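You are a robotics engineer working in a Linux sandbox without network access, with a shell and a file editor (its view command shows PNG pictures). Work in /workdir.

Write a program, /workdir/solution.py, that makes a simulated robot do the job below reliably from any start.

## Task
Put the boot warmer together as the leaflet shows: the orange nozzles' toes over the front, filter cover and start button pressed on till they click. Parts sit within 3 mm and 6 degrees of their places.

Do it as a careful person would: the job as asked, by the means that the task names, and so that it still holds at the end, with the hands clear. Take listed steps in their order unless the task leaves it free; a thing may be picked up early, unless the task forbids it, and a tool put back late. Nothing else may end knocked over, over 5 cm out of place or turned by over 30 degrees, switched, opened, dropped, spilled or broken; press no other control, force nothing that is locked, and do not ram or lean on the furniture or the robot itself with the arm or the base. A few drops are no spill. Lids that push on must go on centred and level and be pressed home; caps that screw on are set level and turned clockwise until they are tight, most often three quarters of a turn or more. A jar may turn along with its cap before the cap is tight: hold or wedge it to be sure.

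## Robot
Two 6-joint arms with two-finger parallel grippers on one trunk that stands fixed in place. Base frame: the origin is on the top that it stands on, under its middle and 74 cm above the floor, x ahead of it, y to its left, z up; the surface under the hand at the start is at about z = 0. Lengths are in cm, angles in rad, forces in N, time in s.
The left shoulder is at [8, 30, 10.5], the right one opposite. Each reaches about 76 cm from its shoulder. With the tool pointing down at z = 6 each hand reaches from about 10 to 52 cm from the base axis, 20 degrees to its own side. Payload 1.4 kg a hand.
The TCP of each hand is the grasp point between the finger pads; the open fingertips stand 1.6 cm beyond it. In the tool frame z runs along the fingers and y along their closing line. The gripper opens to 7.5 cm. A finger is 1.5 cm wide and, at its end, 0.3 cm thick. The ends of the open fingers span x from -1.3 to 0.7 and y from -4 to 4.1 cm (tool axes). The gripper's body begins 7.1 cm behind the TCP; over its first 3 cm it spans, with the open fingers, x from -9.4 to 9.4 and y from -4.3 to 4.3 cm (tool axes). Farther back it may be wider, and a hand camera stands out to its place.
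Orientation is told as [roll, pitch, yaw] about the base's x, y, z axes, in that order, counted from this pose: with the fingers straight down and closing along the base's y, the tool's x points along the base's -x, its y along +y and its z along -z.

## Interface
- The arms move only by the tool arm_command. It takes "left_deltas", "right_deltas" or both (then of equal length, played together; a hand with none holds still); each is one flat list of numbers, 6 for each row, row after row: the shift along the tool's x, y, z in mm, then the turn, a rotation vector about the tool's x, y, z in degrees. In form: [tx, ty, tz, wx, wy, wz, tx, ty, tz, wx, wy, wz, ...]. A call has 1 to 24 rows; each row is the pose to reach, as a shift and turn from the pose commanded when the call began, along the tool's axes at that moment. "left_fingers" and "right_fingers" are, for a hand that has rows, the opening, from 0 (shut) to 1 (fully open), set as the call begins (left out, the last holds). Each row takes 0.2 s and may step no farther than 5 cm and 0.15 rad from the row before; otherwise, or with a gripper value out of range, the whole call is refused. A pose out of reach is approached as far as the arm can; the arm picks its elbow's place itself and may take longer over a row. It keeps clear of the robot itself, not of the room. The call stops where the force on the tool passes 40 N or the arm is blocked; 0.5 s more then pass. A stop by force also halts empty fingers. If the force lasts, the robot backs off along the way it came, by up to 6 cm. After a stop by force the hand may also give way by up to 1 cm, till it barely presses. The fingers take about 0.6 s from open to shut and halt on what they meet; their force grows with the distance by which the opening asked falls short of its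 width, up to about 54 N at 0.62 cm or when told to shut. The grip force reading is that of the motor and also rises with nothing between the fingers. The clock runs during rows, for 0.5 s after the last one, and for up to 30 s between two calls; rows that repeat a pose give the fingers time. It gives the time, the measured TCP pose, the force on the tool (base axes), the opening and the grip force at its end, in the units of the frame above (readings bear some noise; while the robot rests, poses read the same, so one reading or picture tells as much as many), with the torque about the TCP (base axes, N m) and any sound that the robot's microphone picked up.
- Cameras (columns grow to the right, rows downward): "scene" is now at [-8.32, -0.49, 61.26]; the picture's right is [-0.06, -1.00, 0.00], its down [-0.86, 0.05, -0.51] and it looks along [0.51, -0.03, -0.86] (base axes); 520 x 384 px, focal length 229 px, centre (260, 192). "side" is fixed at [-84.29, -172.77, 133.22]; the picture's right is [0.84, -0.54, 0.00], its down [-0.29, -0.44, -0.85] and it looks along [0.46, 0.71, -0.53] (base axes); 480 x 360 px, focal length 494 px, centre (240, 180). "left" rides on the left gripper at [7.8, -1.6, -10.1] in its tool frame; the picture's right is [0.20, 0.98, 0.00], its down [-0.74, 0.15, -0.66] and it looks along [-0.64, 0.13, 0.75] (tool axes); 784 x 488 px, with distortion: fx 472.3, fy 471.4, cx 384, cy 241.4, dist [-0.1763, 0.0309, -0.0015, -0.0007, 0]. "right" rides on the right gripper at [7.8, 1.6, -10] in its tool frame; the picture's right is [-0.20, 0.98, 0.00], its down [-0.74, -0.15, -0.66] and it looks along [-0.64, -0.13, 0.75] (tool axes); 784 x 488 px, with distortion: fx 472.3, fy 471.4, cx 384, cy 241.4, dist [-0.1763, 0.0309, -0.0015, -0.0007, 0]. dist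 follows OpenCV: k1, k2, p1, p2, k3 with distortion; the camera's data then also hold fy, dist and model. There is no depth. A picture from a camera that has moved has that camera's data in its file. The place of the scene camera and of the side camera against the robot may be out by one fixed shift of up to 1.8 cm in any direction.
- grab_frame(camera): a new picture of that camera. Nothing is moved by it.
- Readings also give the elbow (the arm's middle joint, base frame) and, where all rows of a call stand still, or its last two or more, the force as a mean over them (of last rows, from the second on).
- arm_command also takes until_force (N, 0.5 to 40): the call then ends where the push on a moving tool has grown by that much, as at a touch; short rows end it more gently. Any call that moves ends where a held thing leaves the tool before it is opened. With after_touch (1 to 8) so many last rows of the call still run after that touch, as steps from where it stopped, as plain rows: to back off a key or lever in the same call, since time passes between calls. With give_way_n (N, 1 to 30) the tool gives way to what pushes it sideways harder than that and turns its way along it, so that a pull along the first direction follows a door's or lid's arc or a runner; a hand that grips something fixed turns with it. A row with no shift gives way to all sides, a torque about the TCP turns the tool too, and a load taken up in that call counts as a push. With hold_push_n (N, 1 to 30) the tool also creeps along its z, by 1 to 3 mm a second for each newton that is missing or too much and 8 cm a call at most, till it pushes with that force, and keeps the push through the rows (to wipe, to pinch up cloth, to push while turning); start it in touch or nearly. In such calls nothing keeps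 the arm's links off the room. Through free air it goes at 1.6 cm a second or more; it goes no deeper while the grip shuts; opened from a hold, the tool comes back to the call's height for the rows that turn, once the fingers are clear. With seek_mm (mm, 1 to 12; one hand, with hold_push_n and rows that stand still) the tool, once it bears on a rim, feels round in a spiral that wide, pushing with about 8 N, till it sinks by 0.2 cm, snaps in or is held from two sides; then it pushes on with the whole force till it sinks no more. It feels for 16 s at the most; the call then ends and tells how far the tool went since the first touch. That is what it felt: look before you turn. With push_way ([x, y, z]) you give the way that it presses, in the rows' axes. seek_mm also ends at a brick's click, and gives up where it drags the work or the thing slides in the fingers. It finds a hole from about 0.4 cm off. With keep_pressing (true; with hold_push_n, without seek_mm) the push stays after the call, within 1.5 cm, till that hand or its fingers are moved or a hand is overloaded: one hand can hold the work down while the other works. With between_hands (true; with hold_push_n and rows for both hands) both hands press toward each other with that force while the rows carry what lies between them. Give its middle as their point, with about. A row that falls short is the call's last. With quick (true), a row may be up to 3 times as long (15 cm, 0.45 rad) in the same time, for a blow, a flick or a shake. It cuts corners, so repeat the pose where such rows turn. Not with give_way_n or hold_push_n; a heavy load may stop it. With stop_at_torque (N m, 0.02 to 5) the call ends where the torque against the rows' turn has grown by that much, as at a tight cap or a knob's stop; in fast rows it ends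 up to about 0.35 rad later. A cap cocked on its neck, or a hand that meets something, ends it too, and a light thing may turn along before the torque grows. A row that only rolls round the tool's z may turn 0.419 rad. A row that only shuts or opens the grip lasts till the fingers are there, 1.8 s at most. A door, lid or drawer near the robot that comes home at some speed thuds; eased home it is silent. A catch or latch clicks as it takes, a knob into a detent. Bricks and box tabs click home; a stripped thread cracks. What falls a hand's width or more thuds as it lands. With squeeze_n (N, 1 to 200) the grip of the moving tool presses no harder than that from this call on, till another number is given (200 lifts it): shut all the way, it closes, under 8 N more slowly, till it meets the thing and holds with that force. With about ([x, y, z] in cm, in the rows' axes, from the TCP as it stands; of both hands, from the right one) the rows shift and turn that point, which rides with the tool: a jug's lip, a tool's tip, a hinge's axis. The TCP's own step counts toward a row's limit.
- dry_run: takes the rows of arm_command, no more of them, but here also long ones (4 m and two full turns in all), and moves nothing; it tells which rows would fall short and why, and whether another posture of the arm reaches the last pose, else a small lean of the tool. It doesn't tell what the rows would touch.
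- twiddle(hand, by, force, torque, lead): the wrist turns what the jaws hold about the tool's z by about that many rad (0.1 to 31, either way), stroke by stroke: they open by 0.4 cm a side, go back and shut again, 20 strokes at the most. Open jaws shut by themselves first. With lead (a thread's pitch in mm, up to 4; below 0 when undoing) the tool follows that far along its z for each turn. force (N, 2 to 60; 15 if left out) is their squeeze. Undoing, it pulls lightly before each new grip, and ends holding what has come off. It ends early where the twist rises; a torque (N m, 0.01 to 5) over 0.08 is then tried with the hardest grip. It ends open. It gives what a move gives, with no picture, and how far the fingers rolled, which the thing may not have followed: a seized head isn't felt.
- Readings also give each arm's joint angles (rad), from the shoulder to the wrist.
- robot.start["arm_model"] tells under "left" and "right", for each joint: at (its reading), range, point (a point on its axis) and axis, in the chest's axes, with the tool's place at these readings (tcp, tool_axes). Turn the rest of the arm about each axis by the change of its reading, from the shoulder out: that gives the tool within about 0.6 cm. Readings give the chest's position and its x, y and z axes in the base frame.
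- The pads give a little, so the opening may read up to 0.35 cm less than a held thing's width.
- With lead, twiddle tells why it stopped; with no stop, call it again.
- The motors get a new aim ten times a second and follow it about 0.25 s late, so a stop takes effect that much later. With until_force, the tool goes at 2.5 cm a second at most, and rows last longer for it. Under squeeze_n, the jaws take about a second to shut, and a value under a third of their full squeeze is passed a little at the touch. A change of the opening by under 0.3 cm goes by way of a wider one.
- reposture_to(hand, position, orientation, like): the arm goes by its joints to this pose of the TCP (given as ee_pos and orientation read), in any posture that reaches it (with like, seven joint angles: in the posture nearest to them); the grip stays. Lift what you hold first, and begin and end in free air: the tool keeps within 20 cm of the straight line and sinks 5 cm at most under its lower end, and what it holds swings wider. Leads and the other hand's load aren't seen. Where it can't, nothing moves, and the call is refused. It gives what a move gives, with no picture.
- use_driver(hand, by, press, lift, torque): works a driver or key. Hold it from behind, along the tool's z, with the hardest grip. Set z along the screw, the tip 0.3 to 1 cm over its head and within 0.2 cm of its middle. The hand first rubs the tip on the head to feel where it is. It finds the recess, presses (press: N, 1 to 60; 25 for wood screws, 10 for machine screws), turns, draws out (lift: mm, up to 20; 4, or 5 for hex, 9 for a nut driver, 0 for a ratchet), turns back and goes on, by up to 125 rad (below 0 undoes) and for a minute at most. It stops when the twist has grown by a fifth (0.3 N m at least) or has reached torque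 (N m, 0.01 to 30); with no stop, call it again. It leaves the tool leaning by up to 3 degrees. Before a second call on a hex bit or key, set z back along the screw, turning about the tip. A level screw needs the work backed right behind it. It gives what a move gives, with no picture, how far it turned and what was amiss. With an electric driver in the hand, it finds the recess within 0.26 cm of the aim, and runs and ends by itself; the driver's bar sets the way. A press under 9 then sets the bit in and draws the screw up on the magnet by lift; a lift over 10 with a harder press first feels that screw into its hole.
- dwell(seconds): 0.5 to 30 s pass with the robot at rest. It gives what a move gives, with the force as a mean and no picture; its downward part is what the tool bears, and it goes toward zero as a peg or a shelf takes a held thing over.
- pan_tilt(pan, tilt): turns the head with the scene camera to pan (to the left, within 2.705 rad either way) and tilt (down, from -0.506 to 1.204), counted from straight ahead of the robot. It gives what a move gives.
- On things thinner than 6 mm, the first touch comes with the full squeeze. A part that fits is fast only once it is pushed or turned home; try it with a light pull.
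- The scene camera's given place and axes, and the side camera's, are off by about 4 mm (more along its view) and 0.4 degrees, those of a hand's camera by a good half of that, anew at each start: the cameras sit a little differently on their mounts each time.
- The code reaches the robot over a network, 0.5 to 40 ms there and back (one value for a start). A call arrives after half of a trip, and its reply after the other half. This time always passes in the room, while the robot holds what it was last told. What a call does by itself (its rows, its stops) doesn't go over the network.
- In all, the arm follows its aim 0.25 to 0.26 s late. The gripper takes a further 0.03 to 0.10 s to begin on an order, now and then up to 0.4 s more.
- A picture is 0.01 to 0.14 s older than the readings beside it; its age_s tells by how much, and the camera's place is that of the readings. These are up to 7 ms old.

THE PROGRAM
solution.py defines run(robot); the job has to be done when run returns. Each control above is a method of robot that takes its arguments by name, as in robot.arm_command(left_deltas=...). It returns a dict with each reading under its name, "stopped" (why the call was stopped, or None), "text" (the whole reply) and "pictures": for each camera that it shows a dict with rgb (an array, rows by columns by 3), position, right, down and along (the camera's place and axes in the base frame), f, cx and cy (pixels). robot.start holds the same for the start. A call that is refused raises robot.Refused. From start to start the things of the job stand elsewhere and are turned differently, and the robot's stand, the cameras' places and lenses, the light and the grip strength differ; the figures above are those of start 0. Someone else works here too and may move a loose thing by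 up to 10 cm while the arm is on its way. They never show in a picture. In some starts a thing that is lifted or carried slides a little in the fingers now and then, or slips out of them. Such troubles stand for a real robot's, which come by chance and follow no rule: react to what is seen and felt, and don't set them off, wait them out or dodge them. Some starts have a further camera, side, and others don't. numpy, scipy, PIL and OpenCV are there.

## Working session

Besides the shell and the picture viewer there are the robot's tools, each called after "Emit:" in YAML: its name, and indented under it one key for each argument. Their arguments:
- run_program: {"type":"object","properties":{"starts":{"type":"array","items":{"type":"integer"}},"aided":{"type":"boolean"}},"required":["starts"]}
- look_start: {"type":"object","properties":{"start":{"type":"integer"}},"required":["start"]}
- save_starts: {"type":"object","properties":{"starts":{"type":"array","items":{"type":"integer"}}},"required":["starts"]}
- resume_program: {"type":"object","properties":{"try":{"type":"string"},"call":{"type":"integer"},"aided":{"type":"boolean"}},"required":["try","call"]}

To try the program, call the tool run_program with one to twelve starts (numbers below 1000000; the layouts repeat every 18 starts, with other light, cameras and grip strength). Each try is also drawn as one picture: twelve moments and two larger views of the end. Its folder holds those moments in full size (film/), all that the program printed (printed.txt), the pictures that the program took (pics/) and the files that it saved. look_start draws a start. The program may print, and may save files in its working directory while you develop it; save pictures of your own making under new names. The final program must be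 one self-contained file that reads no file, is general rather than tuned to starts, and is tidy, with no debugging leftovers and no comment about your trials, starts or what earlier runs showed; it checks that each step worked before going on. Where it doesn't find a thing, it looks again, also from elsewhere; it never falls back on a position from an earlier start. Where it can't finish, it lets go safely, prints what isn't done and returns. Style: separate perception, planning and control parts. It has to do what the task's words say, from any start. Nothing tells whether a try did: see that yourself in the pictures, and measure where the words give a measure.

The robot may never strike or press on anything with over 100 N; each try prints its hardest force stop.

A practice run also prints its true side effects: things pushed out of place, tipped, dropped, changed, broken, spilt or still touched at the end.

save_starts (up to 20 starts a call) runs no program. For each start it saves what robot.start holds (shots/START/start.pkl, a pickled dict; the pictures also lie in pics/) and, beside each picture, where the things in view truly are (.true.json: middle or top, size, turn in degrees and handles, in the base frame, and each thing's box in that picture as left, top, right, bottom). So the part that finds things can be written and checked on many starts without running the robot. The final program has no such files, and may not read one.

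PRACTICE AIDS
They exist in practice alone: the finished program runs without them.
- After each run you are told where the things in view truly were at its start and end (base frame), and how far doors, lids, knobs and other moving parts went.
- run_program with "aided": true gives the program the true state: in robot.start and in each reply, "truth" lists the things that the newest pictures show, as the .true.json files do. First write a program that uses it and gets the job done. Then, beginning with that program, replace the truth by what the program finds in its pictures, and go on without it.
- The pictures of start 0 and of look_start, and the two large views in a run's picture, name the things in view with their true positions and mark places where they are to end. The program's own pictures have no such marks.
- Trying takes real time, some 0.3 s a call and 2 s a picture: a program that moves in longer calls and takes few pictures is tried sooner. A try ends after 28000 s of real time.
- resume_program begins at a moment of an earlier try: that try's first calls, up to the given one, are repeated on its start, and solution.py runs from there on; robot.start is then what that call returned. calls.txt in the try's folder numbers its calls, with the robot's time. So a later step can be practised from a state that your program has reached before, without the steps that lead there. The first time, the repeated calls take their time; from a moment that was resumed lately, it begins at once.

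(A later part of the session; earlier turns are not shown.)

```bash
cd /workdir; cat src/10_geometry.py src/20_models.py
```

```text
"""Assembles the boot warmer in the order of its leaflet.

The file has five parts: geometry and kinematics, models of the parts, perception
(edge matching feeding one Kalman filter over the parts' poses and the arms' errors),
planning (grasps, free paths) and control (guarded moves, the job itself).
Lengths are in cm and angles in rad; a pose is a 4 x 4 matrix in the base frame.
"""
import itertools
import re
from dataclasses import dataclass, field, replace

import cv2
import numpy as np
from scipy.spatial import ConvexHull
from scipy.spatial.distance import cdist
from scipy.spatial.transform import Rotation
import sys; sys.path.insert(0, '/workdir/dev'); import dbg  #dbg

# ======================================================================================
# Geometry and kinematics
# ======================================================================================

UP = np.array([0.0, 0.0, 1.0])
FINGERS_DOWN = np.diag([-1.0, 1.0, -1.0])
DEG = np.pi / 180


def pose(rotation=np.eye(3), position=(0.0, 0.0, 0.0)):
    """Pose, or stack of poses, from rotation and position."""
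    rotation, position = np.asarray(rotation), np.asarray(position)
    out = np.zeros(np.broadcast_shapes(rotation.shape[:-2], position.shape[:-1]) + (4, 4))
    out[..., :3, :3], out[..., :3, 3], out[..., 3, 3] = rotation, position, 1.0
    return out


def shift(x=0.0, y=0.0, z=0.0):
    return pose(position=(x, y, z))


def turn(axis, angle):
    """Pose, or stack of poses, turned about the x, y or z axis."""
    i, j = {"x": (1, 2), "y": (2, 0), "z": (0, 1)}[axis]
    out = np.tile(np.eye(4), np.shape(angle) + (1, 1))
    out[..., i, i] = out[..., j, j] = np.cos(angle)
    out[..., j, i], out[..., i, j] = np.sin(angle), -np.sin(angle)
    return out


def inverse(frame):
    back = np.swapaxes(frame[..., :3, :3], -1, -2)
    return pose(back, -(back @ frame[..., :3, 3:])[..., 0])


def carry(frame, points):
    """Points given in a frame (or in each of a stack of frames), in the frame's parent."""
    moved = points @ np.swapaxes(frame[..., :3, :3], -1, -2)
    return moved + (frame[:3, 3] if frame.ndim == 2 else frame[..., None, :3, 3])


def from_twist(twist):
    """Pose from a shift and a rotation vector."""
    return pose(Rotation.from_rotvec(twist[..., 3:]).as_matrix(), twist[..., :3])


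def to_twist(frame):
    return np.concatenate([frame[..., :3, 3], Rotation.from_matrix(frame[..., :3, :3]).as_rotvec()], -1)


def adjoint(frame):
    """Matrix that takes a small twist in a frame to the same twist in its parent."""
    rotation = frame[:3, :3]
    return np.block([[rotation, np.cross(frame[:3, 3], rotation.T).T], [np.zeros((3, 3)), rotation]])


def between(start, end, fractions):
    """Poses on the straight line from start to end."""
    return start @ from_twist(np.outer(fractions, to_twist(inverse(start) @ end)))


def norm(vectors):
    return np.linalg.norm(vectors, axis=-1)


def unit(vectors):
    return vectors / np.maximum(norm(vectors), 1e-9)[..., None]


def lean_of(frame):
    """Angle between a frame's z axis and its parent's."""
    return np.arccos(np.clip(frame[..., 2, 2], -1, 1))


def yaw_of(frame):
    return np.arctan2(frame[1, 0] - frame[0, 1], frame[0, 0] + frame[1, 1])


def hand_pose(azimuth, tilt):
    """Tool at the origin whose fingers lean from straight down toward the azimuth."""
    return turn("z", azimuth) @ turn("y", -np.asarray(tilt)) @ pose(FINGERS_DOWN)


class Kinematics:
    """One arm as its motors read it: pan, shoulder, elbow, wrist pitch, wrist yaw, roll."""

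    SHOULDER_OUT, UPPER_ARM, FOREARM, WRIST, HAND, TCP_OFFSET = 2.0, 26.40, 25.22, 7.39, 16.63, 4.40
    ELBOW_ZERO = -0.2402
    JOINTS = [0, 1, 3, 4, 5, 6]

    def __init__(self, model, chest):
        self.origin = np.array([*model["point"][0][:2], model["point"][1][2]]) + chest
        self.sense = np.sign(model["axis"][0][2])
        self.low, self.high = np.array(model["range"])[self.JOINTS].T

    def links(self, q):
        """Frames of the upper arm, forearm, wrist link and tool; z runs along each link."""
        pan = pose(position=self.origin) @ turn("z", self.sense * q[..., 0])
        upper = pan @ shift(x=self.SHOULDER_OUT) @ turn("y", q[..., 1])
        fore = upper @ shift(z=self.UPPER_ARM) @ turn("y", q[..., 2] + self.ELBOW_ZERO)
        wrist = fore @ shift(z=self.FOREARM) @ turn("y", q[..., 3] - self.ELBOW_ZERO)
        tool = (wrist @ shift(z=self.WRIST) @ turn("x", self.sense * (q[..., 4] - np.pi / 2))
                @ turn("z", self.sense * q[..., 5]) @ shift(self.TCP_OFFSET, 0, self.HAND))
        return upper, fore, wrist, tool

    def tool(self, q):
        return self.links(q)[3]

    def joints(self, tool):
        """Joint angles for tool poses, elbow up; NaN where the arm is too short."""
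        axes = tool[..., :3, :3]
        wrist = tool[..., :3, 3] - axes @ [self.TCP_OFFSET, 0, self.HAND] - self.origin
        pan = np.arctan2(wrist[..., 1], wrist[..., 0])
        local = turn("z", -pan)[..., :3, :3] @ axes
        side = -np.arcsin(np.clip(local[..., 1, 2], -1, 1))
        pitch = np.arctan2(local[..., 0, 2], local[..., 2, 2]) % (2 * np.pi)
        roll = np.arctan2(local[..., 1, 0], local[..., 1, 1])
        out = norm(wrist[..., :2]) - self.SHOULDER_OUT - self.WRIST * np.sin(pitch)
        rise = wrist[..., 2] - self.WRIST * np.cos(pitch)
        a, b = self.UPPER_ARM, self.FOREARM
        cos_bend = (out ** 2 + rise ** 2 - a * a - b * b) / (2 * a * b)
        bend = np.arccos(np.where(np.abs(cos_bend) < 1, cos_bend, np.nan))
        shoulder = np.arctan2(out, rise) - np.arctan2(b * np.sin(bend), a + b * np.cos(bend))
        elbow = bend - self.ELBOW_ZERO
        return np.stack([self.sense * pan, shoulder, elbow, pitch - shoulder - elbow,
                         np.pi / 2 + self.sense * side, self.sense * roll], -1)

    def slack(self, q):
        """How far joint angles are from any limit and from a stretched elbow."""
        margin = np.minimum(q - self.low, self.high - q).min(-1)
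        return np.nan_to_num(np.minimum(margin, q[..., 2] + self.ELBOW_ZERO - 0.25), nan=-1.0)

    def gravity_torque(self, q):
        """Approximate torque of the arm's weight on each joint, in N m."""
        upper = q[..., 1]
        fore = upper + q[..., 2] + self.ELBOW_ZERO
        pitch = upper + q[..., 2] + q[..., 3]
        side = q[..., 4] - np.pi / 2
        wrist = (0.82 + 0.43 * np.cos(side)) * np.sin(pitch)
        elbow = wrist + 4.6 * np.sin(fore)
        return np.stack([0 * side, elbow + 7.6 * np.sin(upper), elbow, wrist,
                         0.43 * np.sin(side) * np.cos(pitch), 0 * side], -1)


# ======================================================================================
# Models of the parts and of the robot
# ======================================================================================

def ring(radius, z, x=0.0, y=0.0, corners=40):
    angle = np.arange(corners) * 2 * np.pi / corners
    return np.c_[x + radius * np.cos(angle), y + radius * np.sin(angle), np.full(corners, z)]


def lathe(profile, x=0.0, y=0.0, corners=40):
    return np.vstack([ring(radius, z, x, y, corners) for radius, z in profile])


def box(xs, ys, zs):
    return np.array(list(itertools.product(xs, ys, zs)), float)


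def rounded(points, radius):
    """Corners of the hull of balls about the points."""
    around, rise = np.meshgrid((np.arange(12) + 0.5) * np.pi / 6, (np.arange(6) - 2.5) * np.pi / 6)
    ball = np.stack([np.cos(around) * np.cos(rise), np.sin(around) * np.cos(rise), np.sin(rise)], -1)
    return (points[:, None] + radius * ball.reshape(-1, 3) / np.cos(np.pi / 12) ** 2).reshape(-1, 3)


def rectangle(xs, ys, z):
    """Loop that runs counter-clockwise seen from above."""
    return np.array([(xs[0], ys[0], z), (xs[1], ys[0], z), (xs[1], ys[1], z), (xs[0], ys[1], z)])


def spread(starts, ends, gap):
    """Evenly spaced samples on line segments: segment index, point and step."""
    counts = np.maximum(1, np.round(norm(ends - starts) / gap)).astype(int)
    index = np.repeat(np.arange(len(starts)), counts)
    rank = np.arange(len(index)) - np.repeat(np.cumsum(counts) - counts, counts) + 0.5
    steps = ((ends - starts) / counts[:, None])[index]
    return index, starts[index] + steps * rank[:, None], steps


def thin_out(points, cell):
    return points[np.unique(np.round(points / cell), axis=0, return_index=True)[1]]


@dataclass
class Piece:
    """Convex piece of a shape; the corners of a sharp one show as edges in pictures."""
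    corners: np.ndarray
    sharp: bool = False
    is_round: bool = False


@dataclass
class Mark:
    """Closed line on a piece: the rim of a hole or a printed figure.

    shade is 1 if the side to the left of the line is darker, -1 if lighter, 0 if unknown.
    width is that of the figure, which a picture has to resolve.
    """
    loop: np.ndarray
    normal: np.ndarray
    piece: int = 0
    shade: int = 1
    width: float = np.inf


class Shape:
    """Convex pieces with marks on them, sampled along every edge that can show in a picture."""

    def __init__(self, pieces, marks=(), gap=0.3):
        self.pieces, self.planes, rows = pieces, [], []
        for number, piece in enumerate(pieces):
            hull = ConvexHull(piece.corners)
            normals = hull.equations[:, :3]
            self.planes.append(np.unique(hull.equations.round(4), axis=0))
            face, corner = np.nonzero(hull.neighbors > np.arange(len(normals))[:, None])
            other = hull.neighbors[face, corner]
            flatness = (normals[face] * normals[other]).sum(1)
            ends = [piece.corners[hull.simplices[face, (corner + k) % 3]] for k in (1, 2)]
            edge, points, steps = spread(*ends, gap)
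            row = (points, steps, normals[face][edge], normals[other][edge], (flatness[edge] < 0.5) & piece.sharp,
                   np.full(len(edge), number), np.zeros(len(edge)), np.full(len(edge), np.inf))
            rows.append([column[flatness[edge] < 0.99999] for column in row])
        for mark in marks:
            edge, points, steps = spread(mark.loop, np.roll(mark.loop, -1, 0), gap)
            normals = np.broadcast_to(mark.normal, mark.loop.shape)[edge]
            rows.append((points, steps, normals, normals, np.ones(len(edge), bool),
                         *(np.full(len(edge), value) for value in (mark.piece, mark.shade, mark.width))))
        (self.points, self.steps, self.normal_a, self.normal_b, self.drawn, self.piece_of,
         self.shade, self.width) = (np.concatenate(column) for column in zip(*rows))
        bounds = np.array([(piece.corners.min(0), piece.corners.max(0)) for piece in pieces])
        self.centres, self.halves = bounds.mean(1), (bounds[:, 1] - bounds[:, 0]) / 2
        self.low, self.high = bounds[:, 0].min(0), bounds[:, 1].max(0)
        self.middle, self.radius = (self.low + self.high) / 2, norm(self.high - self.low) / 2
        self.skin = thin_out(self.points, max(0.7, self.radius / 4))
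        self.templates = {}

    def outline(self, eye, finest):
        """Indices of the samples that the eye sees as silhouette or as drawn edges no finer than that."""
        rays = unit(eye - self.points)
        a, b = (rays * self.normal_a).sum(1), (rays * self.normal_b).sum(1)
        facing = np.maximum(a, b)
        drawn = self.drawn & (facing > 0.12) & (self.width * np.maximum(facing, 0.12) > finest)
        shown = np.nonzero(((a > 0) != (b > 0)) | drawn)[0]
        return shown[~self.hides(eye, self.points[shown], own_piece=self.piece_of[shown])]

    def hides(self, eye, points, grow=-0.03, own_piece=None):
        """Which points the shape, grown by a margin, hides from the eye."""
        rays = points - eye
        hidden = np.zeros(len(points), bool)
        for number, (planes, centre, half) in enumerate(zip(self.planes, self.centres, self.halves)):
            along = np.clip(rays @ (centre - eye) / (rays * rays).sum(1), 0, 1)
            near = (norm(eye + rays * along[:, None] - centre) < norm(half) + abs(grow)) & ~hidden
            if own_piece is not None:
                near &= own_piece != number
            if near.any():
                slope = rays[near] @ planes[:, :3].T
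                cut = (grow - planes[:, :3] @ eye - planes[:, 3]) / np.where(np.abs(slope) < 1e-9, 1e-9, slope)
                enters = np.where(slope < 0, cut, 0).max(1, initial=0)
                hidden[near] = enters < np.where(slope >= 0, cut, 1).min(1, initial=1)
        return hidden

    def template(self, sector, level, count=48):
        """Evenly spread samples of the outline seen from a direction given in steps of 10 degrees."""
        if (sector, level) not in self.templates:
            around, rise = sector * 10 * DEG, level * 10 * DEG
            way = np.array([np.cos(around) * np.cos(rise), np.sin(around) * np.cos(rise), np.sin(rise)])
            shown = self.outline(self.middle + 60 * way, finest=0.5)
            length = np.cumsum(norm(np.cross(self.steps[shown], way)))
            self.templates[sector, level] = shown[np.searchsorted(length, (np.arange(count) + 0.5) / count * length[-1])]
        return self.templates[sector, level]

    def distance(self, points):
        """Signed distance of points from the pieces; if anything, it is told too short."""
        nearest = np.full(points.shape[:-1], np.inf)
        for piece, planes, centre, half in zip(self.pieces, self.planes, self.centres, self.halves):
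            offset = np.abs(points - centre)
            beyond = offset - half
            if piece.is_round:
                beyond = np.stack([norm(offset[..., :2]) - half[0], beyond[..., 2]], -1)
            distance = norm(np.maximum(beyond, 0)) + np.minimum(beyond.max(-1), 0)
            if len(planes) < 12:
                distance = np.maximum(distance, (points @ planes[:, :3].T + planes[:, 3]).max(-1))
            nearest = np.minimum(nearest, distance)
        return nearest

    def box_distance(self, points):
        """Signed distance of points from the box that encloses the whole shape."""
        beyond = np.abs(points - self.middle) - (self.high - self.low) / 2
        return norm(np.maximum(beyond, 0)) + np.minimum(beyond.max(-1), 0)


def mouth(radius, x=0.0, shade=1):
    """Rim of a hole in a thing's underside."""
    return Mark(ring(radius, 0, x)[::-1], -UP, shade=shade)


def turned_piece(profile, x=0.0, y=0.0, sharp=False):
    return Piece(lathe(profile, x, y), sharp, is_round=True)


DECK, PAN_FLOOR, BLOCK_TOP, SPIGOT_TOP, PEG_TOP, NECK = 5.0, 0.4, 6.8, 7.2, 5.9, 1.8
GREY_LENGTH, BLACK_LENGTH, SOCKET = 10.3, 7.3, 1.75
SPIGOTS = [(x, 4.2) for x in (-10.8, -3.6, 3.6, 10.8)]
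FILTER_WELL, CEDAR_WELL, BLOCK, PEG = (-9.1, -4.8), (-4.7, -4.8), (-7.0, -4.8), (9.5, -5.0)


def base_shape():
    """The warmer's base; its front, with the wells and the button's peg, faces -y."""
    housing = rounded(box((-14.35, 14.35), (-8.35, 8.35), (0.35, DECK - 0.65)), 0.63)
    pieces = [Piece(housing), Piece(box((-11.5, -2.5), (-7.0, -2.6), (DECK, BLOCK_TOP)), sharp=True),
              turned_piece([(0.4, DECK), (0.4, PEG_TOP)], *PEG, sharp=True)]
    marks = [Mark(ring(1.68, BLOCK_TOP, *FILTER_WELL), UP, 1), Mark(ring(1.28, BLOCK_TOP, *CEDAR_WELL), UP, 1)]
    for x, y in SPIGOTS:
        marks.append(Mark(ring(1.28, SPIGOT_TOP, x, y), UP, len(pieces)))
        pieces.append(turned_piece([(1.62, DECK), (1.62, SPIGOT_TOP - 0.6), (1.33, SPIGOT_TOP)], x, y))
    return Shape(pieces, marks)


def pan_shape():
    length, width, wall, height = 14.0, 2.8, 0.25, 1.56
    boxes = [box((-length, length), (-width, width), (0, PAN_FLOOR))]
    for side in (1, -1):
        boxes.append(box((-length, length), (side * width, side * (width - wall)), (0, height)))
        boxes.append(box((side * length, side * (length - wall)), (-width, width), (0, height)))
    holes = [Mark(ring(1.73, PAN_FLOOR, x), UP, shade=0) for x, _ in SPIGOTS]
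    return Shape([Piece(corners) for corners in boxes], holes + [mouth(1.73, x, shade=0) for x, _ in SPIGOTS])


def tube_shape(length):
    neck = [(1.63, length - NECK), (1.63, length - 0.45), (1.31, length)]
    return Shape([turned_piece([(1.985, 0), (1.985, length - NECK)]), turned_piece(neck)],
                 [Mark(ring(1.29, length), UP, 1), mouth(SOCKET)])


def teal_shape():
    profile = np.array([(1.98, 0), (1.98, 3.2), (1.39, 6.0), (0.98, 6.67), (0.7, 6.8)])
    stripes = []
    for z, shade in itertools.product((3.7, 4.4, 5.1), (1, -1)):
        z -= 0.09 * shade
        loop = ring(np.interp(z, profile[:, 1], profile[:, 0]), z)
        stripes.append(Mark(loop, unit(loop * [1, 1, 0]) + 0.2 * UP, shade=shade, width=0.18))
    return Shape([turned_piece(profile)], stripes + [mouth(SOCKET)])


def orange_shape():
    """The boot nozzle; its toe points along -y."""
    side = [(1.97, 2.87), (1.93, 5.55), (1.39, 6.13), (-1.23, 6.32), (-4.46, 5.48), (-4.52, 4.25), (-1.98, 2.87)]
    head = np.array([(x, y, z) for y, z in side for x in (-1.76, 1.76)])
    return Shape([turned_piece([(1.985, 0), (1.985, 2.9)]), Piece(head)], [mouth(SOCKET)])


def button_shape():
    profile = [(1.35, 0), (1.4, 0.05), (1.4, 1.38), (1.33, 1.57), (1.22, 1.66), (1.07, 1.69)]
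    return Shape([turned_piece(profile)], [mouth(0.5)], gap=0.2)


def cover_shape():
    slots = [Mark(rectangle((x - 0.15, x + 0.15), (-1.75, 1.75), 3.8), UP, width=0.3)
             for x in 0.9 * np.arange(-4, 5)]
    rim = Mark(rectangle((-4.6, 4.6), (-2.3, 2.3), 0)[::-1], -UP, shade=0)
    return Shape([Piece(box((-4.93, 4.93), (-2.635, 2.635), (0, 3.78)), sharp=True)], slots + [rim])


def finger_shape(side):
    """Finger with its pad in the plane y = 0 of the tool, lying toward side * y."""
    knee = [(0.65, 0.74, -1.18), (0.65, 0, -1.18), (-2.95, 0.07, -1.18), (-2.95, 0.5, -1.18)]
    tip = [(0.62, 0, 1.52), (0.62, 0.28, 1.52), (-0.61, 0, 1.48), (-0.61, 0.15, 1.48)]
    root = [(0.6, 2.35, -4.9), (0.65, 2.4, -6.3), (0.65, 0.3, -6.3), (-7.7, 0.4, -6.5), (-7.7, 1.0, -6.5),
            (-1.5, 2.4, -6.5)]
    rack = box((-7.0, 0.8), (-3.9 if side < 0 else 0.0, 2.3), (-8.0, -6.4 if side < 0 else -7.0))
    return Shape([Piece(np.array(corners) * [1, side, 1]) for corners in (tip + knee, knee + root, rack)], gap=0.2)


def leaflet_shape():
    """The leaflet's board, which leans back from its foot toward +x."""
    board = carry(turn("y", 35 * DEG), box((0, 0.2), (-21.7, 21.7), (0, 30.7)))
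    return Shape([Piece(board)], gap=0.6)


@dataclass
class Grip:
    """Way to hold a thing, in its frame: the pads close across the azimuth, on one of the anchors."""
    azimuth: float
    width: float
    anchors: list
    depth: float = 0.0  # how far beyond the TCP the anchor lies


@dataclass(eq=False)
class Kind:
    """A kind of thing.

    symmetry: turns about z that leave it the same (0 for any turn).
    colour: its red/green and blue/green log ratios and its brightness, against the table.
    falls: the directions in its frame that can point down once it has fallen over.
    """
    name: str
    shape: Shape
    count: int
    symmetry: int
    colour: tuple
    grips: list = field(default_factory=list)
    falls: list = field(default_factory=list)
    reversible: bool = False  # the same upside down

    def turns(self, step=15 * DEG):
        """The poses, relative to its own, in which it looks the same."""
        count = self.symmetry or round(2 * np.pi / step)
        return turn("z", np.arange(count) * 2 * np.pi / count)

    def equivalents(self):
        """Its turns, and those upside down if it is reversible."""
        flips = [np.eye(4)] + [shift(z=self.shape.high[2]) @ turn("x", np.pi)] * self.reversible
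        return np.concatenate([flip @ self.turns() for flip in flips])

    def rests(self):
        """The poses in which it can lie on the table with its middle over the origin, upright first."""
        corners = np.vstack([piece.corners for piece in self.shape.pieces])
        rests = [shift(*-self.shape.middle[:2])]
        for down in unit(np.array(self.falls, float).reshape(-1, 3)):
            axis = np.cross(down, -UP) if down[2] < 0.999 else np.array([1.0, 0.0, 0.0])
            lying = from_twist(np.r_[0, 0, 0, unit(axis) * np.arccos(-down[2])])
            rests.append(shift(*-carry(lying, self.shape.middle)[:2], -carry(lying, corners)[:, 2].min()) @ lying)
        return rests


def round_grip(radius, heights, depth=0.0):
    return [Grip(0.0, 2 * radius, [(0, 0, z) for z in heights], depth)]


def plug_shape(radius, height):
    return Shape([turned_piece([(radius, 0), (radius, height)], sharp=True)], gap=0.2)


SIDE, FLANK = (1, 0, 0), (0, 1, 0)
BASE = Kind("base", base_shape(), 1, 1, (-0.04, 0.06, -0.71))
LEAFLET = Kind("leaflet", leaflet_shape(), 1, 1, (0.03, -0.05, -0.05))
PAN = Kind("drip pan", pan_shape(), 1, 2, (-0.27, 0.40, -0.58),
           [Grip(0.0, 5.6, [(x, 0, 0.95) for x in (0, 1.5, -1.5, 3, -3)], 1.0)], [UP, FLANK])
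CEDAR = Kind("cedar cartridge", plug_shape(1.19, 3.16), 1, 0, (0.31, -0.28, -0.72),
             round_grip(1.2, (2.45, 1.6), 1.0), [SIDE], reversible=True)
FILTER = Kind("air filter", plug_shape(1.585, 3.16), 1, 0, (0.0, 0.0, 0.2),
              round_grip(1.6, (2.45, 1.6), 1.0), [SIDE], reversible=True)
BUTTON = Kind("start button", button_shape(), 1, 0, (0.97, -0.07, -0.88), round_grip(1.4, (0.95,), 1.0), [SIDE, UP])
COVER = Kind("filter cover", cover_shape(), 1, 2, (-0.03, 0.04, -0.25), [Grip(0.0, 5.28, [(0, 0, 2.3)])], [UP, FLANK, SIDE])
GREY = Kind("grey tube", tube_shape(GREY_LENGTH), 4, 0, (-0.03, 0.02, -0.68), round_grip(1.985, (6.3, 4.5)), [SIDE, UP])
BLACK = Kind("black tube", tube_shape(BLACK_LENGTH), 2, 0, (0.0, -0.01, -1.44), round_grip(1.985, (3.5,)), [SIDE, UP])
TEAL = Kind("teal nozzle", teal_shape(), 2, 0, (-0.61, 0.05, -0.92), round_grip(1.98, (2.2,)), [SIDE, (0.98, 0, 0.21)])
ORANGE = Kind("orange nozzle", orange_shape(), 2, 1, (0.5, -0.5, -0.48),
              [Grip(side * np.pi / 2, 3.52, [(0, -0.3, 4.9)], 0.5) for side in (1, -1)]
              + [Grip(azimuth, 6.47, [(0, -1.27, 4.9)], 0.3) for azimuth in (0, np.pi)],
              [(1, -0.05, 0), (-1, -0.05, 0), FLANK, (0, 0.08, 1), (0, -0.25, 0.97), (0, -0.86, -0.51)])
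KINDS = [BASE, LEAFLET, PAN, ORANGE, TEAL, BUTTON, CEDAR, COVER, FILTER, GREY, BLACK]


@dataclass(eq=False)
class Slot:
    """Place of a part, with its seat in the base's frame."""
    kind: Kind
    seat: np.ndarray
    depth: float         # how far the part sinks once it has met its counterpart
    below: "Slot" = None
    drop: float = 0.4    # how far above its seat it is let go
    hurdle: float = 0.0  # how far something that it has to clear stands above its counterpart
    clicks: bool = False
    part: "Body" = None

    @property
    def done(self):
        return self.part is not None and (self.part.latched or not self.clicks)


def leaflet_steps():
    """The leaflet's steps after the first, each with the slots that it fills in any order."""
    def on_top(kind, below):
        return Slot(kind, below.seat @ shift(z=below.kind.shape.high[2] - NECK), NECK, below)

    pan = Slot(PAN, shift(0, SPIGOTS[0][1], DECK), SPIGOT_TOP - DECK, drop=0.0)
    tubes = [Slot(GREY, shift(x, y, DECK + PAN_FLOOR), SPIGOT_TOP - DECK - PAN_FLOOR, pan) for x, y in SPIGOTS]
    risers = [on_top(BLACK, tube) for tube in (tubes[0], tubes[3])]
    return [[pan],
            [Slot(kind, shift(*well, DECK), BLOCK_TOP - DECK) for kind, well in ((CEDAR, CEDAR_WELL), (FILTER, FILTER_WELL))],
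            [Slot(BUTTON, shift(*PEG, DECK), PEG_TOP - DECK, drop=0.2, clicks=True),
             Slot(COVER, shift(*BLOCK, DECK), BLOCK_TOP - DECK, drop=0.3, hurdle=1.4, clicks=True)],
            tubes,
            [on_top(TEAL, tube) for tube in tubes[1:3]],
            risers,
            [on_top(ORANGE, riser) for riser in risers]]


def balls_along(start, end, radius):
    """Rows of (x, y, z, radius) that cover a rod."""
    count = int(np.ceil(norm(np.subtract(end, start)) / (0.8 * radius))) + 1
    return np.c_[np.linspace(start, end, count), np.full(count, radius)]


PLATE = Shape([Piece(box((-3.6, 3.4), (-10, 10), (0, 0.2)))], gap=0.6)  # under each arm's column
FINGERS = {side: finger_shape(side) for side in (1, -1)}
FINGER_BRACE = np.vstack([np.linspace((-3.0, y, -1.2), (-8.6, y, -4.9), 8) for y in (0.2, 1.3)])  # room to leave behind a finger
FINGER_SKINS = {side: np.vstack([thin_out(shape.points[shape.piece_of < 2], 0.8), FINGER_BRACE * [1, side, 1]])
                for side, shape in FINGERS.items()}
FINGER_TIP = np.array([(x, 0.0, 1.52) for x in (-0.61, 0.62)])
FULL_OPENING = 7.5
SHOULDER_BALLS = np.vstack([balls_along((0, y, 0), (0, y, 5.5), 3.5) for y in (-1.4, 1.4)])
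LINK_BALLS = [
    np.vstack([SHOULDER_BALLS, balls_along((0, 0, 9), (0, 0, 19), 4.0), balls_along((0, 0, 20), (0, 0, 26.4), 5.6)]),
    balls_along((-6, 0, 2), (0, 0, 25.2), 4.4),
    balls_along((-4.5, 0, 5.5), (1, 0, 4), 4.2),
    np.vstack([balls_along((-4.4, 0, -17), (-4.4, 0, -10.2), 3.5)]
              + [balls_along((x, -3.4, -8.6), (x, 3.4, -8.6), 1.8) for x in (-8.0, -5.4, -2.8, -0.2)]
              + [balls_along((1, 0, -10.5), (6, 0, -11), 1.7)])]
CAMERA_RADIUS = 2.3
POLE_BALLS = np.vstack([[(0, 0, 0, 7.0)], balls_along((0, 0, 5), (-2, 0, 12), 4.2),
                        balls_along((-2, 0, 12), (-15, 0, 45), 2.8), balls_along((-15, 0, 45), (-15, 0, 62), 2.8)])
```

```bash
cd /workdir; sed -n 1,420p src/30_perception.py
```

```text
# ======================================================================================
# Perception
# ======================================================================================

def spreads(shifts, degrees):
    """Covariance of a twist from the standard deviations of its shifts and turns."""
    return np.diag(np.r_[np.broadcast_to(shifts, 3), np.broadcast_to(degrees, 3) * DEG] ** 2)


def reframe(covariance, frame):
    """Covariance of a twist in a frame, as that of the same twist in the frame's parent."""
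    return adjoint(frame) @ covariance @ adjoint(frame).T


class Picture:
    """A camera's picture with its lens; points are given in the camera's frame."""

    GAMMA = 1.4  # blur is even in this power of the pixel values, so edges lie where they seem to

    def __init__(self, data):
        self.rgb = data["rgb"].astype(np.float32)
        self.size = np.array(self.rgb.shape[1::-1])
        self.focal = np.array([data["f"], data.get("fy", data["f"])])
        self.centre = np.array([data["cx"], data["cy"]])
        self.lens = np.array(data.get("dist", np.zeros(5)))
        axes = np.array([data["right"], data["down"], data["along"]]).T
        self.stated_pose = pose(Rotation.from_matrix(axes).as_matrix(), data["position"])
        self.smooth = cv2.GaussianBlur((self.rgb / 255) ** self.GAMMA, (0, 0), 0.7)
        self.edge_maps = {}

    def project(self, points):
        """Pixels of points; those behind or far beside the camera fall outside the picture."""
        depth = np.maximum(points[..., 2], 1e-3)
        x, y = points[..., 0] / depth, points[..., 1] / depth
        if self.lens.any():
            k1, k2, p1, p2, k3 = self.lens
            r = np.minimum(x * x + y * y, 2.0)
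            gain = 1 + r * (k1 + r * (k2 + r * k3))
            x, y = x * gain + 2 * p1 * x * y + p2 * (r + 2 * x * x), y * gain + 2 * p2 * x * y + p1 * (r + 2 * y * y)
        return np.stack([x, y], -1) * self.focal + self.centre

    def trace(self, points, steps):
        """Pixels of edge samples, the edges' normals there and the samples' lengths in pixels."""
        pixels = self.project(points)
        along = (self.project(points + 0.05 * steps) - pixels) / 0.05
        return pixels, unit(along)[..., ::-1] * [-1, 1], norm(along)

    def contains(self, pixels, border=3):
        return ((pixels > border) & (pixels < self.size - 1 - border)).all(-1)

    def cells(self, pixels):
        """Row and column indices of pixels, kept within the picture."""
        whole = np.clip(pixels + 0.5, 0, self.size - 1).astype(int)
        return whole[..., 1], whole[..., 0]

    def edge_map(self, blur):
        """How clearly an edge runs through each pixel, for eight directions of its normal."""
        if not self.edge_maps:
            image = cv2.GaussianBlur(np.log(self.rgb + 40), (0, 0), 1.1)
            dx, dy = cv2.Sobel(image, -1, 1, 0, scale=1 / 8), cv2.Sobel(image, -1, 0, 1, scale=1 / 8)
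            channel = np.argmax(dx * dx + dy * dy, 2)[..., None]
            dx, dy = np.take_along_axis(dx, channel, 2), np.take_along_axis(dy, channel, 2)
            power = dx * dx + dy * dy + 1e-12
            angles = np.arange(8, dtype=np.float32) * np.pi / 8
            aligned = (dx * np.cos(angles) + dy * np.sin(angles)) ** 2 / power
            aligned = aligned * aligned * aligned
            sharp = aligned * aligned * power / (power + 0.02 ** 2)
            self.edge_maps[0] = sharp - 0.7 * sharp.mean(2, keepdims=True)
        if blur not in self.edge_maps:
            self.edge_maps[blur] = cv2.GaussianBlur(self.edge_maps[0], (0, 0), blur) * max(blur, 1.5)
        return self.edge_maps[blur]

    def edginess(self, pixels, normals, blur):
        direction = np.round(np.arctan2(normals[..., 1], normals[..., 0]) * 8 / np.pi).astype(int) % 8
        return self.edge_map(blur)[(*self.cells(pixels), direction)] * self.contains(pixels, 0)

    def nearest_edges(self, pixels, normals, shades, sigma):
        """Offset along each normal to the likeliest edge, and that edge's contrast."""
        reach = np.ceil(2.5 * sigma + 1)
        offsets = np.arange(-reach - 1.5, reach + 1.6, 0.5)
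        lines = pixels[:, None] + normals[:, None] * offsets[:, None]
        profile = 0
        for aside in (-1.5, 0, 1.5):
            grid = (lines + aside * normals[:, None, ::-1] * [1, -1]).astype(np.float32)
            profile = profile + cv2.remap(self.smooth, grid, None, cv2.INTER_LINEAR, borderMode=cv2.BORDER_REPLICATE) / 3
        change = profile[:, 2:] - profile[:, :-2]
        slope = norm(change)
        before, here, after = slope[:, :-2], slope[:, 1:-1], slope[:, 2:]
        peak = (here > before) & (here >= after) & (change[:, 1:-1].sum(2) * shades[:, None] >= 0)
        places = offsets[2:-2] + 0.25 * (before - after) / np.minimum(before - 2 * here + after, -1e-9) * peak
        logs = np.log(profile ** (1 / self.GAMMA) * 255 + 40)
        contrast = norm(logs[:, 3:-1] - logs[:, 1:-3]) / np.sqrt(3) * peak
        best = np.arange(len(pixels)), np.argmax(edge_weight(places, contrast, sigma), 1)
        return places[best], contrast[best]


def edge_weight(offset, contrast, sigma):
    clear = contrast ** 2 / (contrast ** 2 + 0.02 ** 2) * np.sqrt(np.minimum(contrast / 0.12, 1))
    return clear * np.exp(-0.5 * (offset / sigma) ** 2)


class Filter:
    """Error-state Kalman filter; each owner of a block of the state applies its own corrections."""

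    def __init__(self):
        self.covariance = np.zeros((0, 0))
        self.owners = []

    def __len__(self):
        return len(self.covariance)

    def enrol(self, owner, size):
        block = slice(len(self), len(self) + size)
        self.covariance = np.pad(self.covariance, (0, size))
        self.owners.append((owner, block))
        return block

    def stir(self, block, noise, keep=1.0):
        """Keeps that share of a block's error and adds fresh noise to it."""
        self.covariance[block] *= keep
        self.covariance[:, block] *= keep
        self.covariance[block, block] += noise

    def sensitivity(self, thing, observer):
        """How the thing's pose as the observer has it (a twist in its own frame) follows the state."""
        return adjoint(inverse(thing.pose())) @ (thing.jacobian() - observer.jacobian())

    def uncertainty(self, thing, observer):
        sensitivity = self.sensitivity(thing, observer)
        return sensitivity @ self.covariance @ sensitivity.T

    def fuse(self, thing, observer, match, floor):
        """Takes in a match of the thing in the observer's picture, trusting it no more than the floor."""
        soften = np.linalg.inv(np.eye(6) + match.information @ floor)
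        information, pull = soften @ match.information, soften @ match.pull
        applied = np.zeros(len(self))
        for _ in range(3):
            sensitivity = self.sensitivity(thing, observer)
            gap = to_twist(inverse(thing.pose()) @ observer.pose() @ match.pose) + sensitivity @ applied
            link = self.covariance @ sensitivity.T
            gain = link @ np.linalg.inv(np.eye(6) + information @ sensitivity @ link)
            step = gain @ (information @ gap + pull) - applied
            for owner, block in self.owners:
                owner.correct(step[block])
            applied += step
        self.covariance -= gain @ information @ link.T
        self.covariance = (self.covariance + self.covariance.T) / 2


class Hand:
    """Where an arm truly is: its readings, corrected by its estimated errors."""

    OFFSET, SAG, STAND, PLAY = (slice(6 * i, 6 * i + 6) for i in range(4))
    PLAY_NOISE = np.diag(np.array([0.13, 0.13, 0.16, 0.22, 0.28, 0.22]) * DEG) ** 2

    def __init__(self, name, start, estimator):
        self.name, self.estimator = name, estimator
        self.kinematics = Kinematics(start["arm_model"][name], np.array(start["chest position"]))
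        self.errors = np.zeros(24)
        self.errors[self.SAG] = np.array([0, 0.07, 0.15, 0.45, 1.0, 0]) * DEG
        self.block = estimator.enrol(self, 24)
        self.read_pose = self.pose_in(start)
        self.q = self.kinematics.joints(self.read_pose)
        self.opening, self.held = FULL_OPENING, None
        self.barred = []  # joint readings that the robot would not take
        estimator.stir(self.block, self.first_covariance())
        self.camera = HandCamera(self, inverse(self.read_pose) @ Picture(start["pictures"][name]).stated_pose)

    def first_covariance(self):
        """The joints may be far out, but together they leave the fingertips near their readings."""
        sigmas = np.r_[np.full(6, 3.0 * DEG), np.array([0, 0.05, 0.1, 0.3, 0.8, 0]) * DEG,
                       np.full(3, 1.5), np.full(3, 0.7 * DEG), np.sqrt(np.diag(self.PLAY_NOISE))]
        covariance = np.diag(sigmas ** 2)
        x, y, _ = self.kinematics.origin
        for azimuth, distance in itertools.product((-0.8, 0.0, 0.8), (25, 42)):
            spot = shift(x + distance * np.cos(azimuth), y + distance * np.sin(azimuth), 8)
            rates = self.rates(self.kinematics.joints(spot @ hand_pose(azimuth, 0.3)))
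            rates = (adjoint(inverse(spot)) @ rates)[:3]
            link = covariance @ rates.T
            covariance -= link @ np.linalg.solve(rates @ link + 2.5 ** 2 * np.eye(3), link.T)
        return covariance

    def doubt(self):
        """Opens the estimate of its errors to revision."""
        self.estimator.stir(self.block, 0.15 * self.first_covariance())

    def pose_in(self, reading):
        rotation = Rotation.from_euler("xyz", reading[self.name + "_orientation"]).as_matrix()
        return pose(rotation @ FINGERS_DOWN, reading[self.name + "_ee_pos"])

    def update(self, read_pose):
        """Takes a new reading; the farther the arm has moved, the more its play has changed."""
        q = self.kinematics.joints(read_pose)
        travel = np.abs(q - self.q).max()
        if travel > 0.003:
            keep = 0.85 * np.exp(-travel / 0.4)
            self.errors[self.PLAY] *= keep
            self.estimator.stir(slice(self.block.stop - 6, self.block.stop), (1 - keep ** 2) * self.PLAY_NOISE, keep)
        self.read_pose, self.q = read_pose, q

    def bend(self, q, errors):
        return errors[..., self.OFFSET] + errors[..., self.PLAY] + errors[..., self.SAG] * self.kinematics.gravity_torque(q)

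    def stand(self, errors):
        return shift(*self.kinematics.origin) @ from_twist(errors[..., self.STAND]) @ shift(*-self.kinematics.origin)

    def links(self, q, errors=None):
        """True frames of the links at these joint readings; the error of the stand spares the upper arm."""
        errors = self.errors if errors is None else errors
        upper, *others = self.kinematics.links(q + self.bend(q, errors))
        return [upper] + [self.stand(errors) @ link for link in others]

    def joints(self, tool):
        """Joint readings at which the tool truly has these poses."""
        true = self.kinematics.joints(inverse(self.stand(self.errors)) @ tool)
        return true - self.bend(true - self.bend(true, self.errors), self.errors)

    def pose(self):
        return self.links(self.q)[3]

    def rates(self, q):
        changed = self.links(q, self.errors + 1e-5 * np.eye(24))[3]
        return to_twist(changed @ inverse(self.links(q)[3])).T / 1e-5

    def jacobian(self):
        jacobian = np.zeros((6, len(self.estimator)))
        jacobian[:, self.block] = self.rates(self.q)
        return jacobian

    def correct(self, step):
        self.errors += step

    def balls(self, q):
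        """Centres of the balls that cover the arm and its camera, and their radii."""
        links = self.links(q)
        centres = [carry(link, balls[:, :3]) for link, balls in zip(links, LINK_BALLS)]
        centres.append(carry(links[3], self.camera.local[None, :3, 3]))
        return np.concatenate(centres, -2), np.r_[np.vstack(LINK_BALLS)[:, 3], CAMERA_RADIUS]

    def fist(self, q):
        """Centre and radius of a ball that covers the fingers."""
        return carry(self.links(q)[3], np.array([[-1.5, 0, -3.0]])), np.array([5.5])

    def column(self):
        """Balls that cover the arm's fixed column."""
        x, y, _ = self.kinematics.origin
        return balls_along((x, y, 1.5), (x, y, 7), 4.0)

    def foot(self):
        """Balls that cover the room which the robot keeps free round the column and its plate."""
        x, y, _ = self.kinematics.origin
        return np.vstack([self.column(), balls_along((x, y - 8, 3), (x, y + 8, 3), 4.0)])

    def fingers(self):
        return [Finger(self, side) for side in FINGERS]


class Frame:
    """Something with an uncertain pose in its parent (in the room, if it has none)."""

    def __init__(self, estimator):
        self.estimator, self.block = estimator, estimator.enrol(self, 6)
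        self.parent, self.local = None, np.eye(4)

    def attach(self, parent, local, covariance):
        self.parent, self.local = parent, local
        self.estimator.stir(self.block, covariance, keep=0.0)

    def loosen(self, covariance):
        self.estimator.stir(self.block, covariance)

    def pose(self):
        return self.local if self.parent is None else self.parent.pose() @ self.local

    def jacobian(self):
        jacobian = np.zeros((6, len(self.estimator))) if self.parent is None else self.parent.jacobian()
        jacobian[:, self.block] += adjoint(self.pose())
        return jacobian

    def correct(self, step):
        self.local = self.local @ from_twist(step)


class HandCamera(Frame):
    def __init__(self, hand, mount):
        super().__init__(hand.estimator)
        self.name, self.mount = hand.name, mount
        self.attach(hand, mount, spreads(0.2, 0.25))

    def take(self, picture):
        self.parent.update(picture.stated_pose @ inverse(self.mount))


class SceneCamera(Frame):
    """The head's camera: off by a fixed shift in the room and by a twist on its mount."""

    def __init__(self, estimator):
        super().__init__(estimator)
        self.name, self.stated = "scene", np.eye(4)
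        self.attach(Frame(estimator), np.eye(4), spreads((0.35, 0.35, 0.6), 0.4))
        self.parent.loosen(spreads(0.8, 0.0))

    def take(self, picture):
        self.local = picture.stated_pose @ inverse(self.stated) @ self.local
        self.stated = picture.stated_pose


class Finger:
    """A finger in view, which tells how the hand's camera sits."""

    def __init__(self, hand, side):
        self.hand, self.shape, self.local = hand, FINGERS[side], shift(y=side * hand.opening / 2)

    def pose(self):
        return self.hand.pose() @ self.local

    def jacobian(self):
        return self.hand.jacobian()


class Plate(Frame):
    """The plate under an arm: a landmark that ties what the cameras see to the robot's own frame."""

    def __init__(self, hand):
        super().__init__(hand.estimator)
        self.shape = PLATE
        self.attach(None, shift(*hand.kinematics.origin[:2]), spreads(0.1, 0.3))


class Body(Frame):
    """A thing on the table, in a hand or in its place on the base."""

    def __init__(self, kind, estimator):
        super().__init__(estimator)
        self.kind, self.shape = kind, kind.shape
        self.lost = self.seated = self.latched = False

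    @property
    def located(self):
        """Whether neither it nor the base that carries it is lost."""
        return not self.lost and not (isinstance(self.parent, Body) and self.parent.lost)

    def set_down(self, placed, distance, degrees):
        """Puts it on the table, uncertain by that much along the table."""
        self.attach(None, placed, spreads(0.02, 0.15))
        self.loosen(self.sliding(distance, degrees))
        self.lost = self.seated = self.latched = False

    def pin(self, base, seat):
        """Takes it to sit on a seat in the base's frame, where it has little play but to turn."""
        yaw = yaw_of(inverse(base.pose() @ seat) @ self.pose())
        keyed = self.kind.symmetry == 2
        self.attach(base, seat @ turn("z", np.pi * np.round(yaw / np.pi) if keyed else yaw),
                    spreads((0.05, 0.05, 0.06), (0.2, 0.2, 0.4 if keyed else 4)))
        self.lost, self.seated = False, True

    def sliding(self, distance, degrees):
        """Covariance of a slide along the table."""
        return reframe(spreads((distance, distance, 0), (0, 0, degrees)), pose(self.pose()[:3, :3].T))

    def slack(self):
        """Covariance of how it may move unseen: in the fingers, on the base or along the table."""
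        if isinstance(self.parent, Hand):
            return reframe(spreads((0.5, 0.05, 0.5), (0.5, 6, 0.5)), inverse(self.local))
        if self.parent is not None or lean_of(self.pose()) > 0.1:
            return reframe(spreads(0.5, 5), shift(*self.shape.middle))
        return self.sliding(1.0, min(8, 50 / self.shape.radius))

    def middle(self):
        return carry(self.pose(), self.shape.middle)


@dataclass
class Match:
    """A shape fitted to a picture's edges."""
    pose: np.ndarray         # in the camera's frame
    information: np.ndarray  # what the edges tell of a twist of that pose
    pull: np.ndarray         # the information times the twist that the edges alone ask for
    support: float           # share of the outline in view that lies on edges
    shown: float             # share of the outline that is in view


class Sight:
    """A picture together with what may hide things in it."""

    def __init__(self, picture, camera, world):
        self.picture, self.camera, self.world = picture, camera, world
        self.random = np.random.default_rng(0)
        self.robot_depth = self.draw_robot()
        self.colours = None

    def draw_robot(self):
        """Depth image of the robot, but for the gripper that carries this camera."""
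        balls = [POLE_BALLS]
        for hand in self.world.hands:
            balls.append(hand.column())
            if hand.camera is not self.camera:
                balls.append(np.column_stack(hand.balls(hand.q)))
        balls = np.vstack(balls)
        centres = carry(inverse(self.camera.pose()), balls[:, :3])
        depth = np.full(self.picture.size[::-1], np.inf, np.float32)
        for centre, radius in sorted(zip(centres, balls[:, 3] + 0.5), key=lambda ball: -ball[0][2]):
            if centre[2] > 1.2 * radius:
                corners = self.picture.project(rounded(centre[None], radius))
                cv2.fillConvexPoly(depth, cv2.convexHull(np.clip(corners, -4000, 4000).astype(np.int32)), centre[2])
        return depth

    def screens(self, thing):
        """Shapes that may hide the thing, each with the camera's pose in its frame and a margin."""
        eye = self.camera.pose()
        screens = [(body.shape, inverse(body.pose()) @ eye, -0.1) for body in self.world.bodies
                   if body is not thing and body.located and (thing is None or body.parent is not thing)]
        for hand in self.world.hands:
            own = hand.camera is self.camera
            margin = 0.2 if thing is not None and thing is hand.held else 0.3 if own else 0.6
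            screens += [(finger.shape, inverse(finger.pose()) @ eye, margin) for finger in hand.fingers()
                        if not (isinstance(thing, Finger) and thing.shape is finger.shape and own)]
        return screens
```

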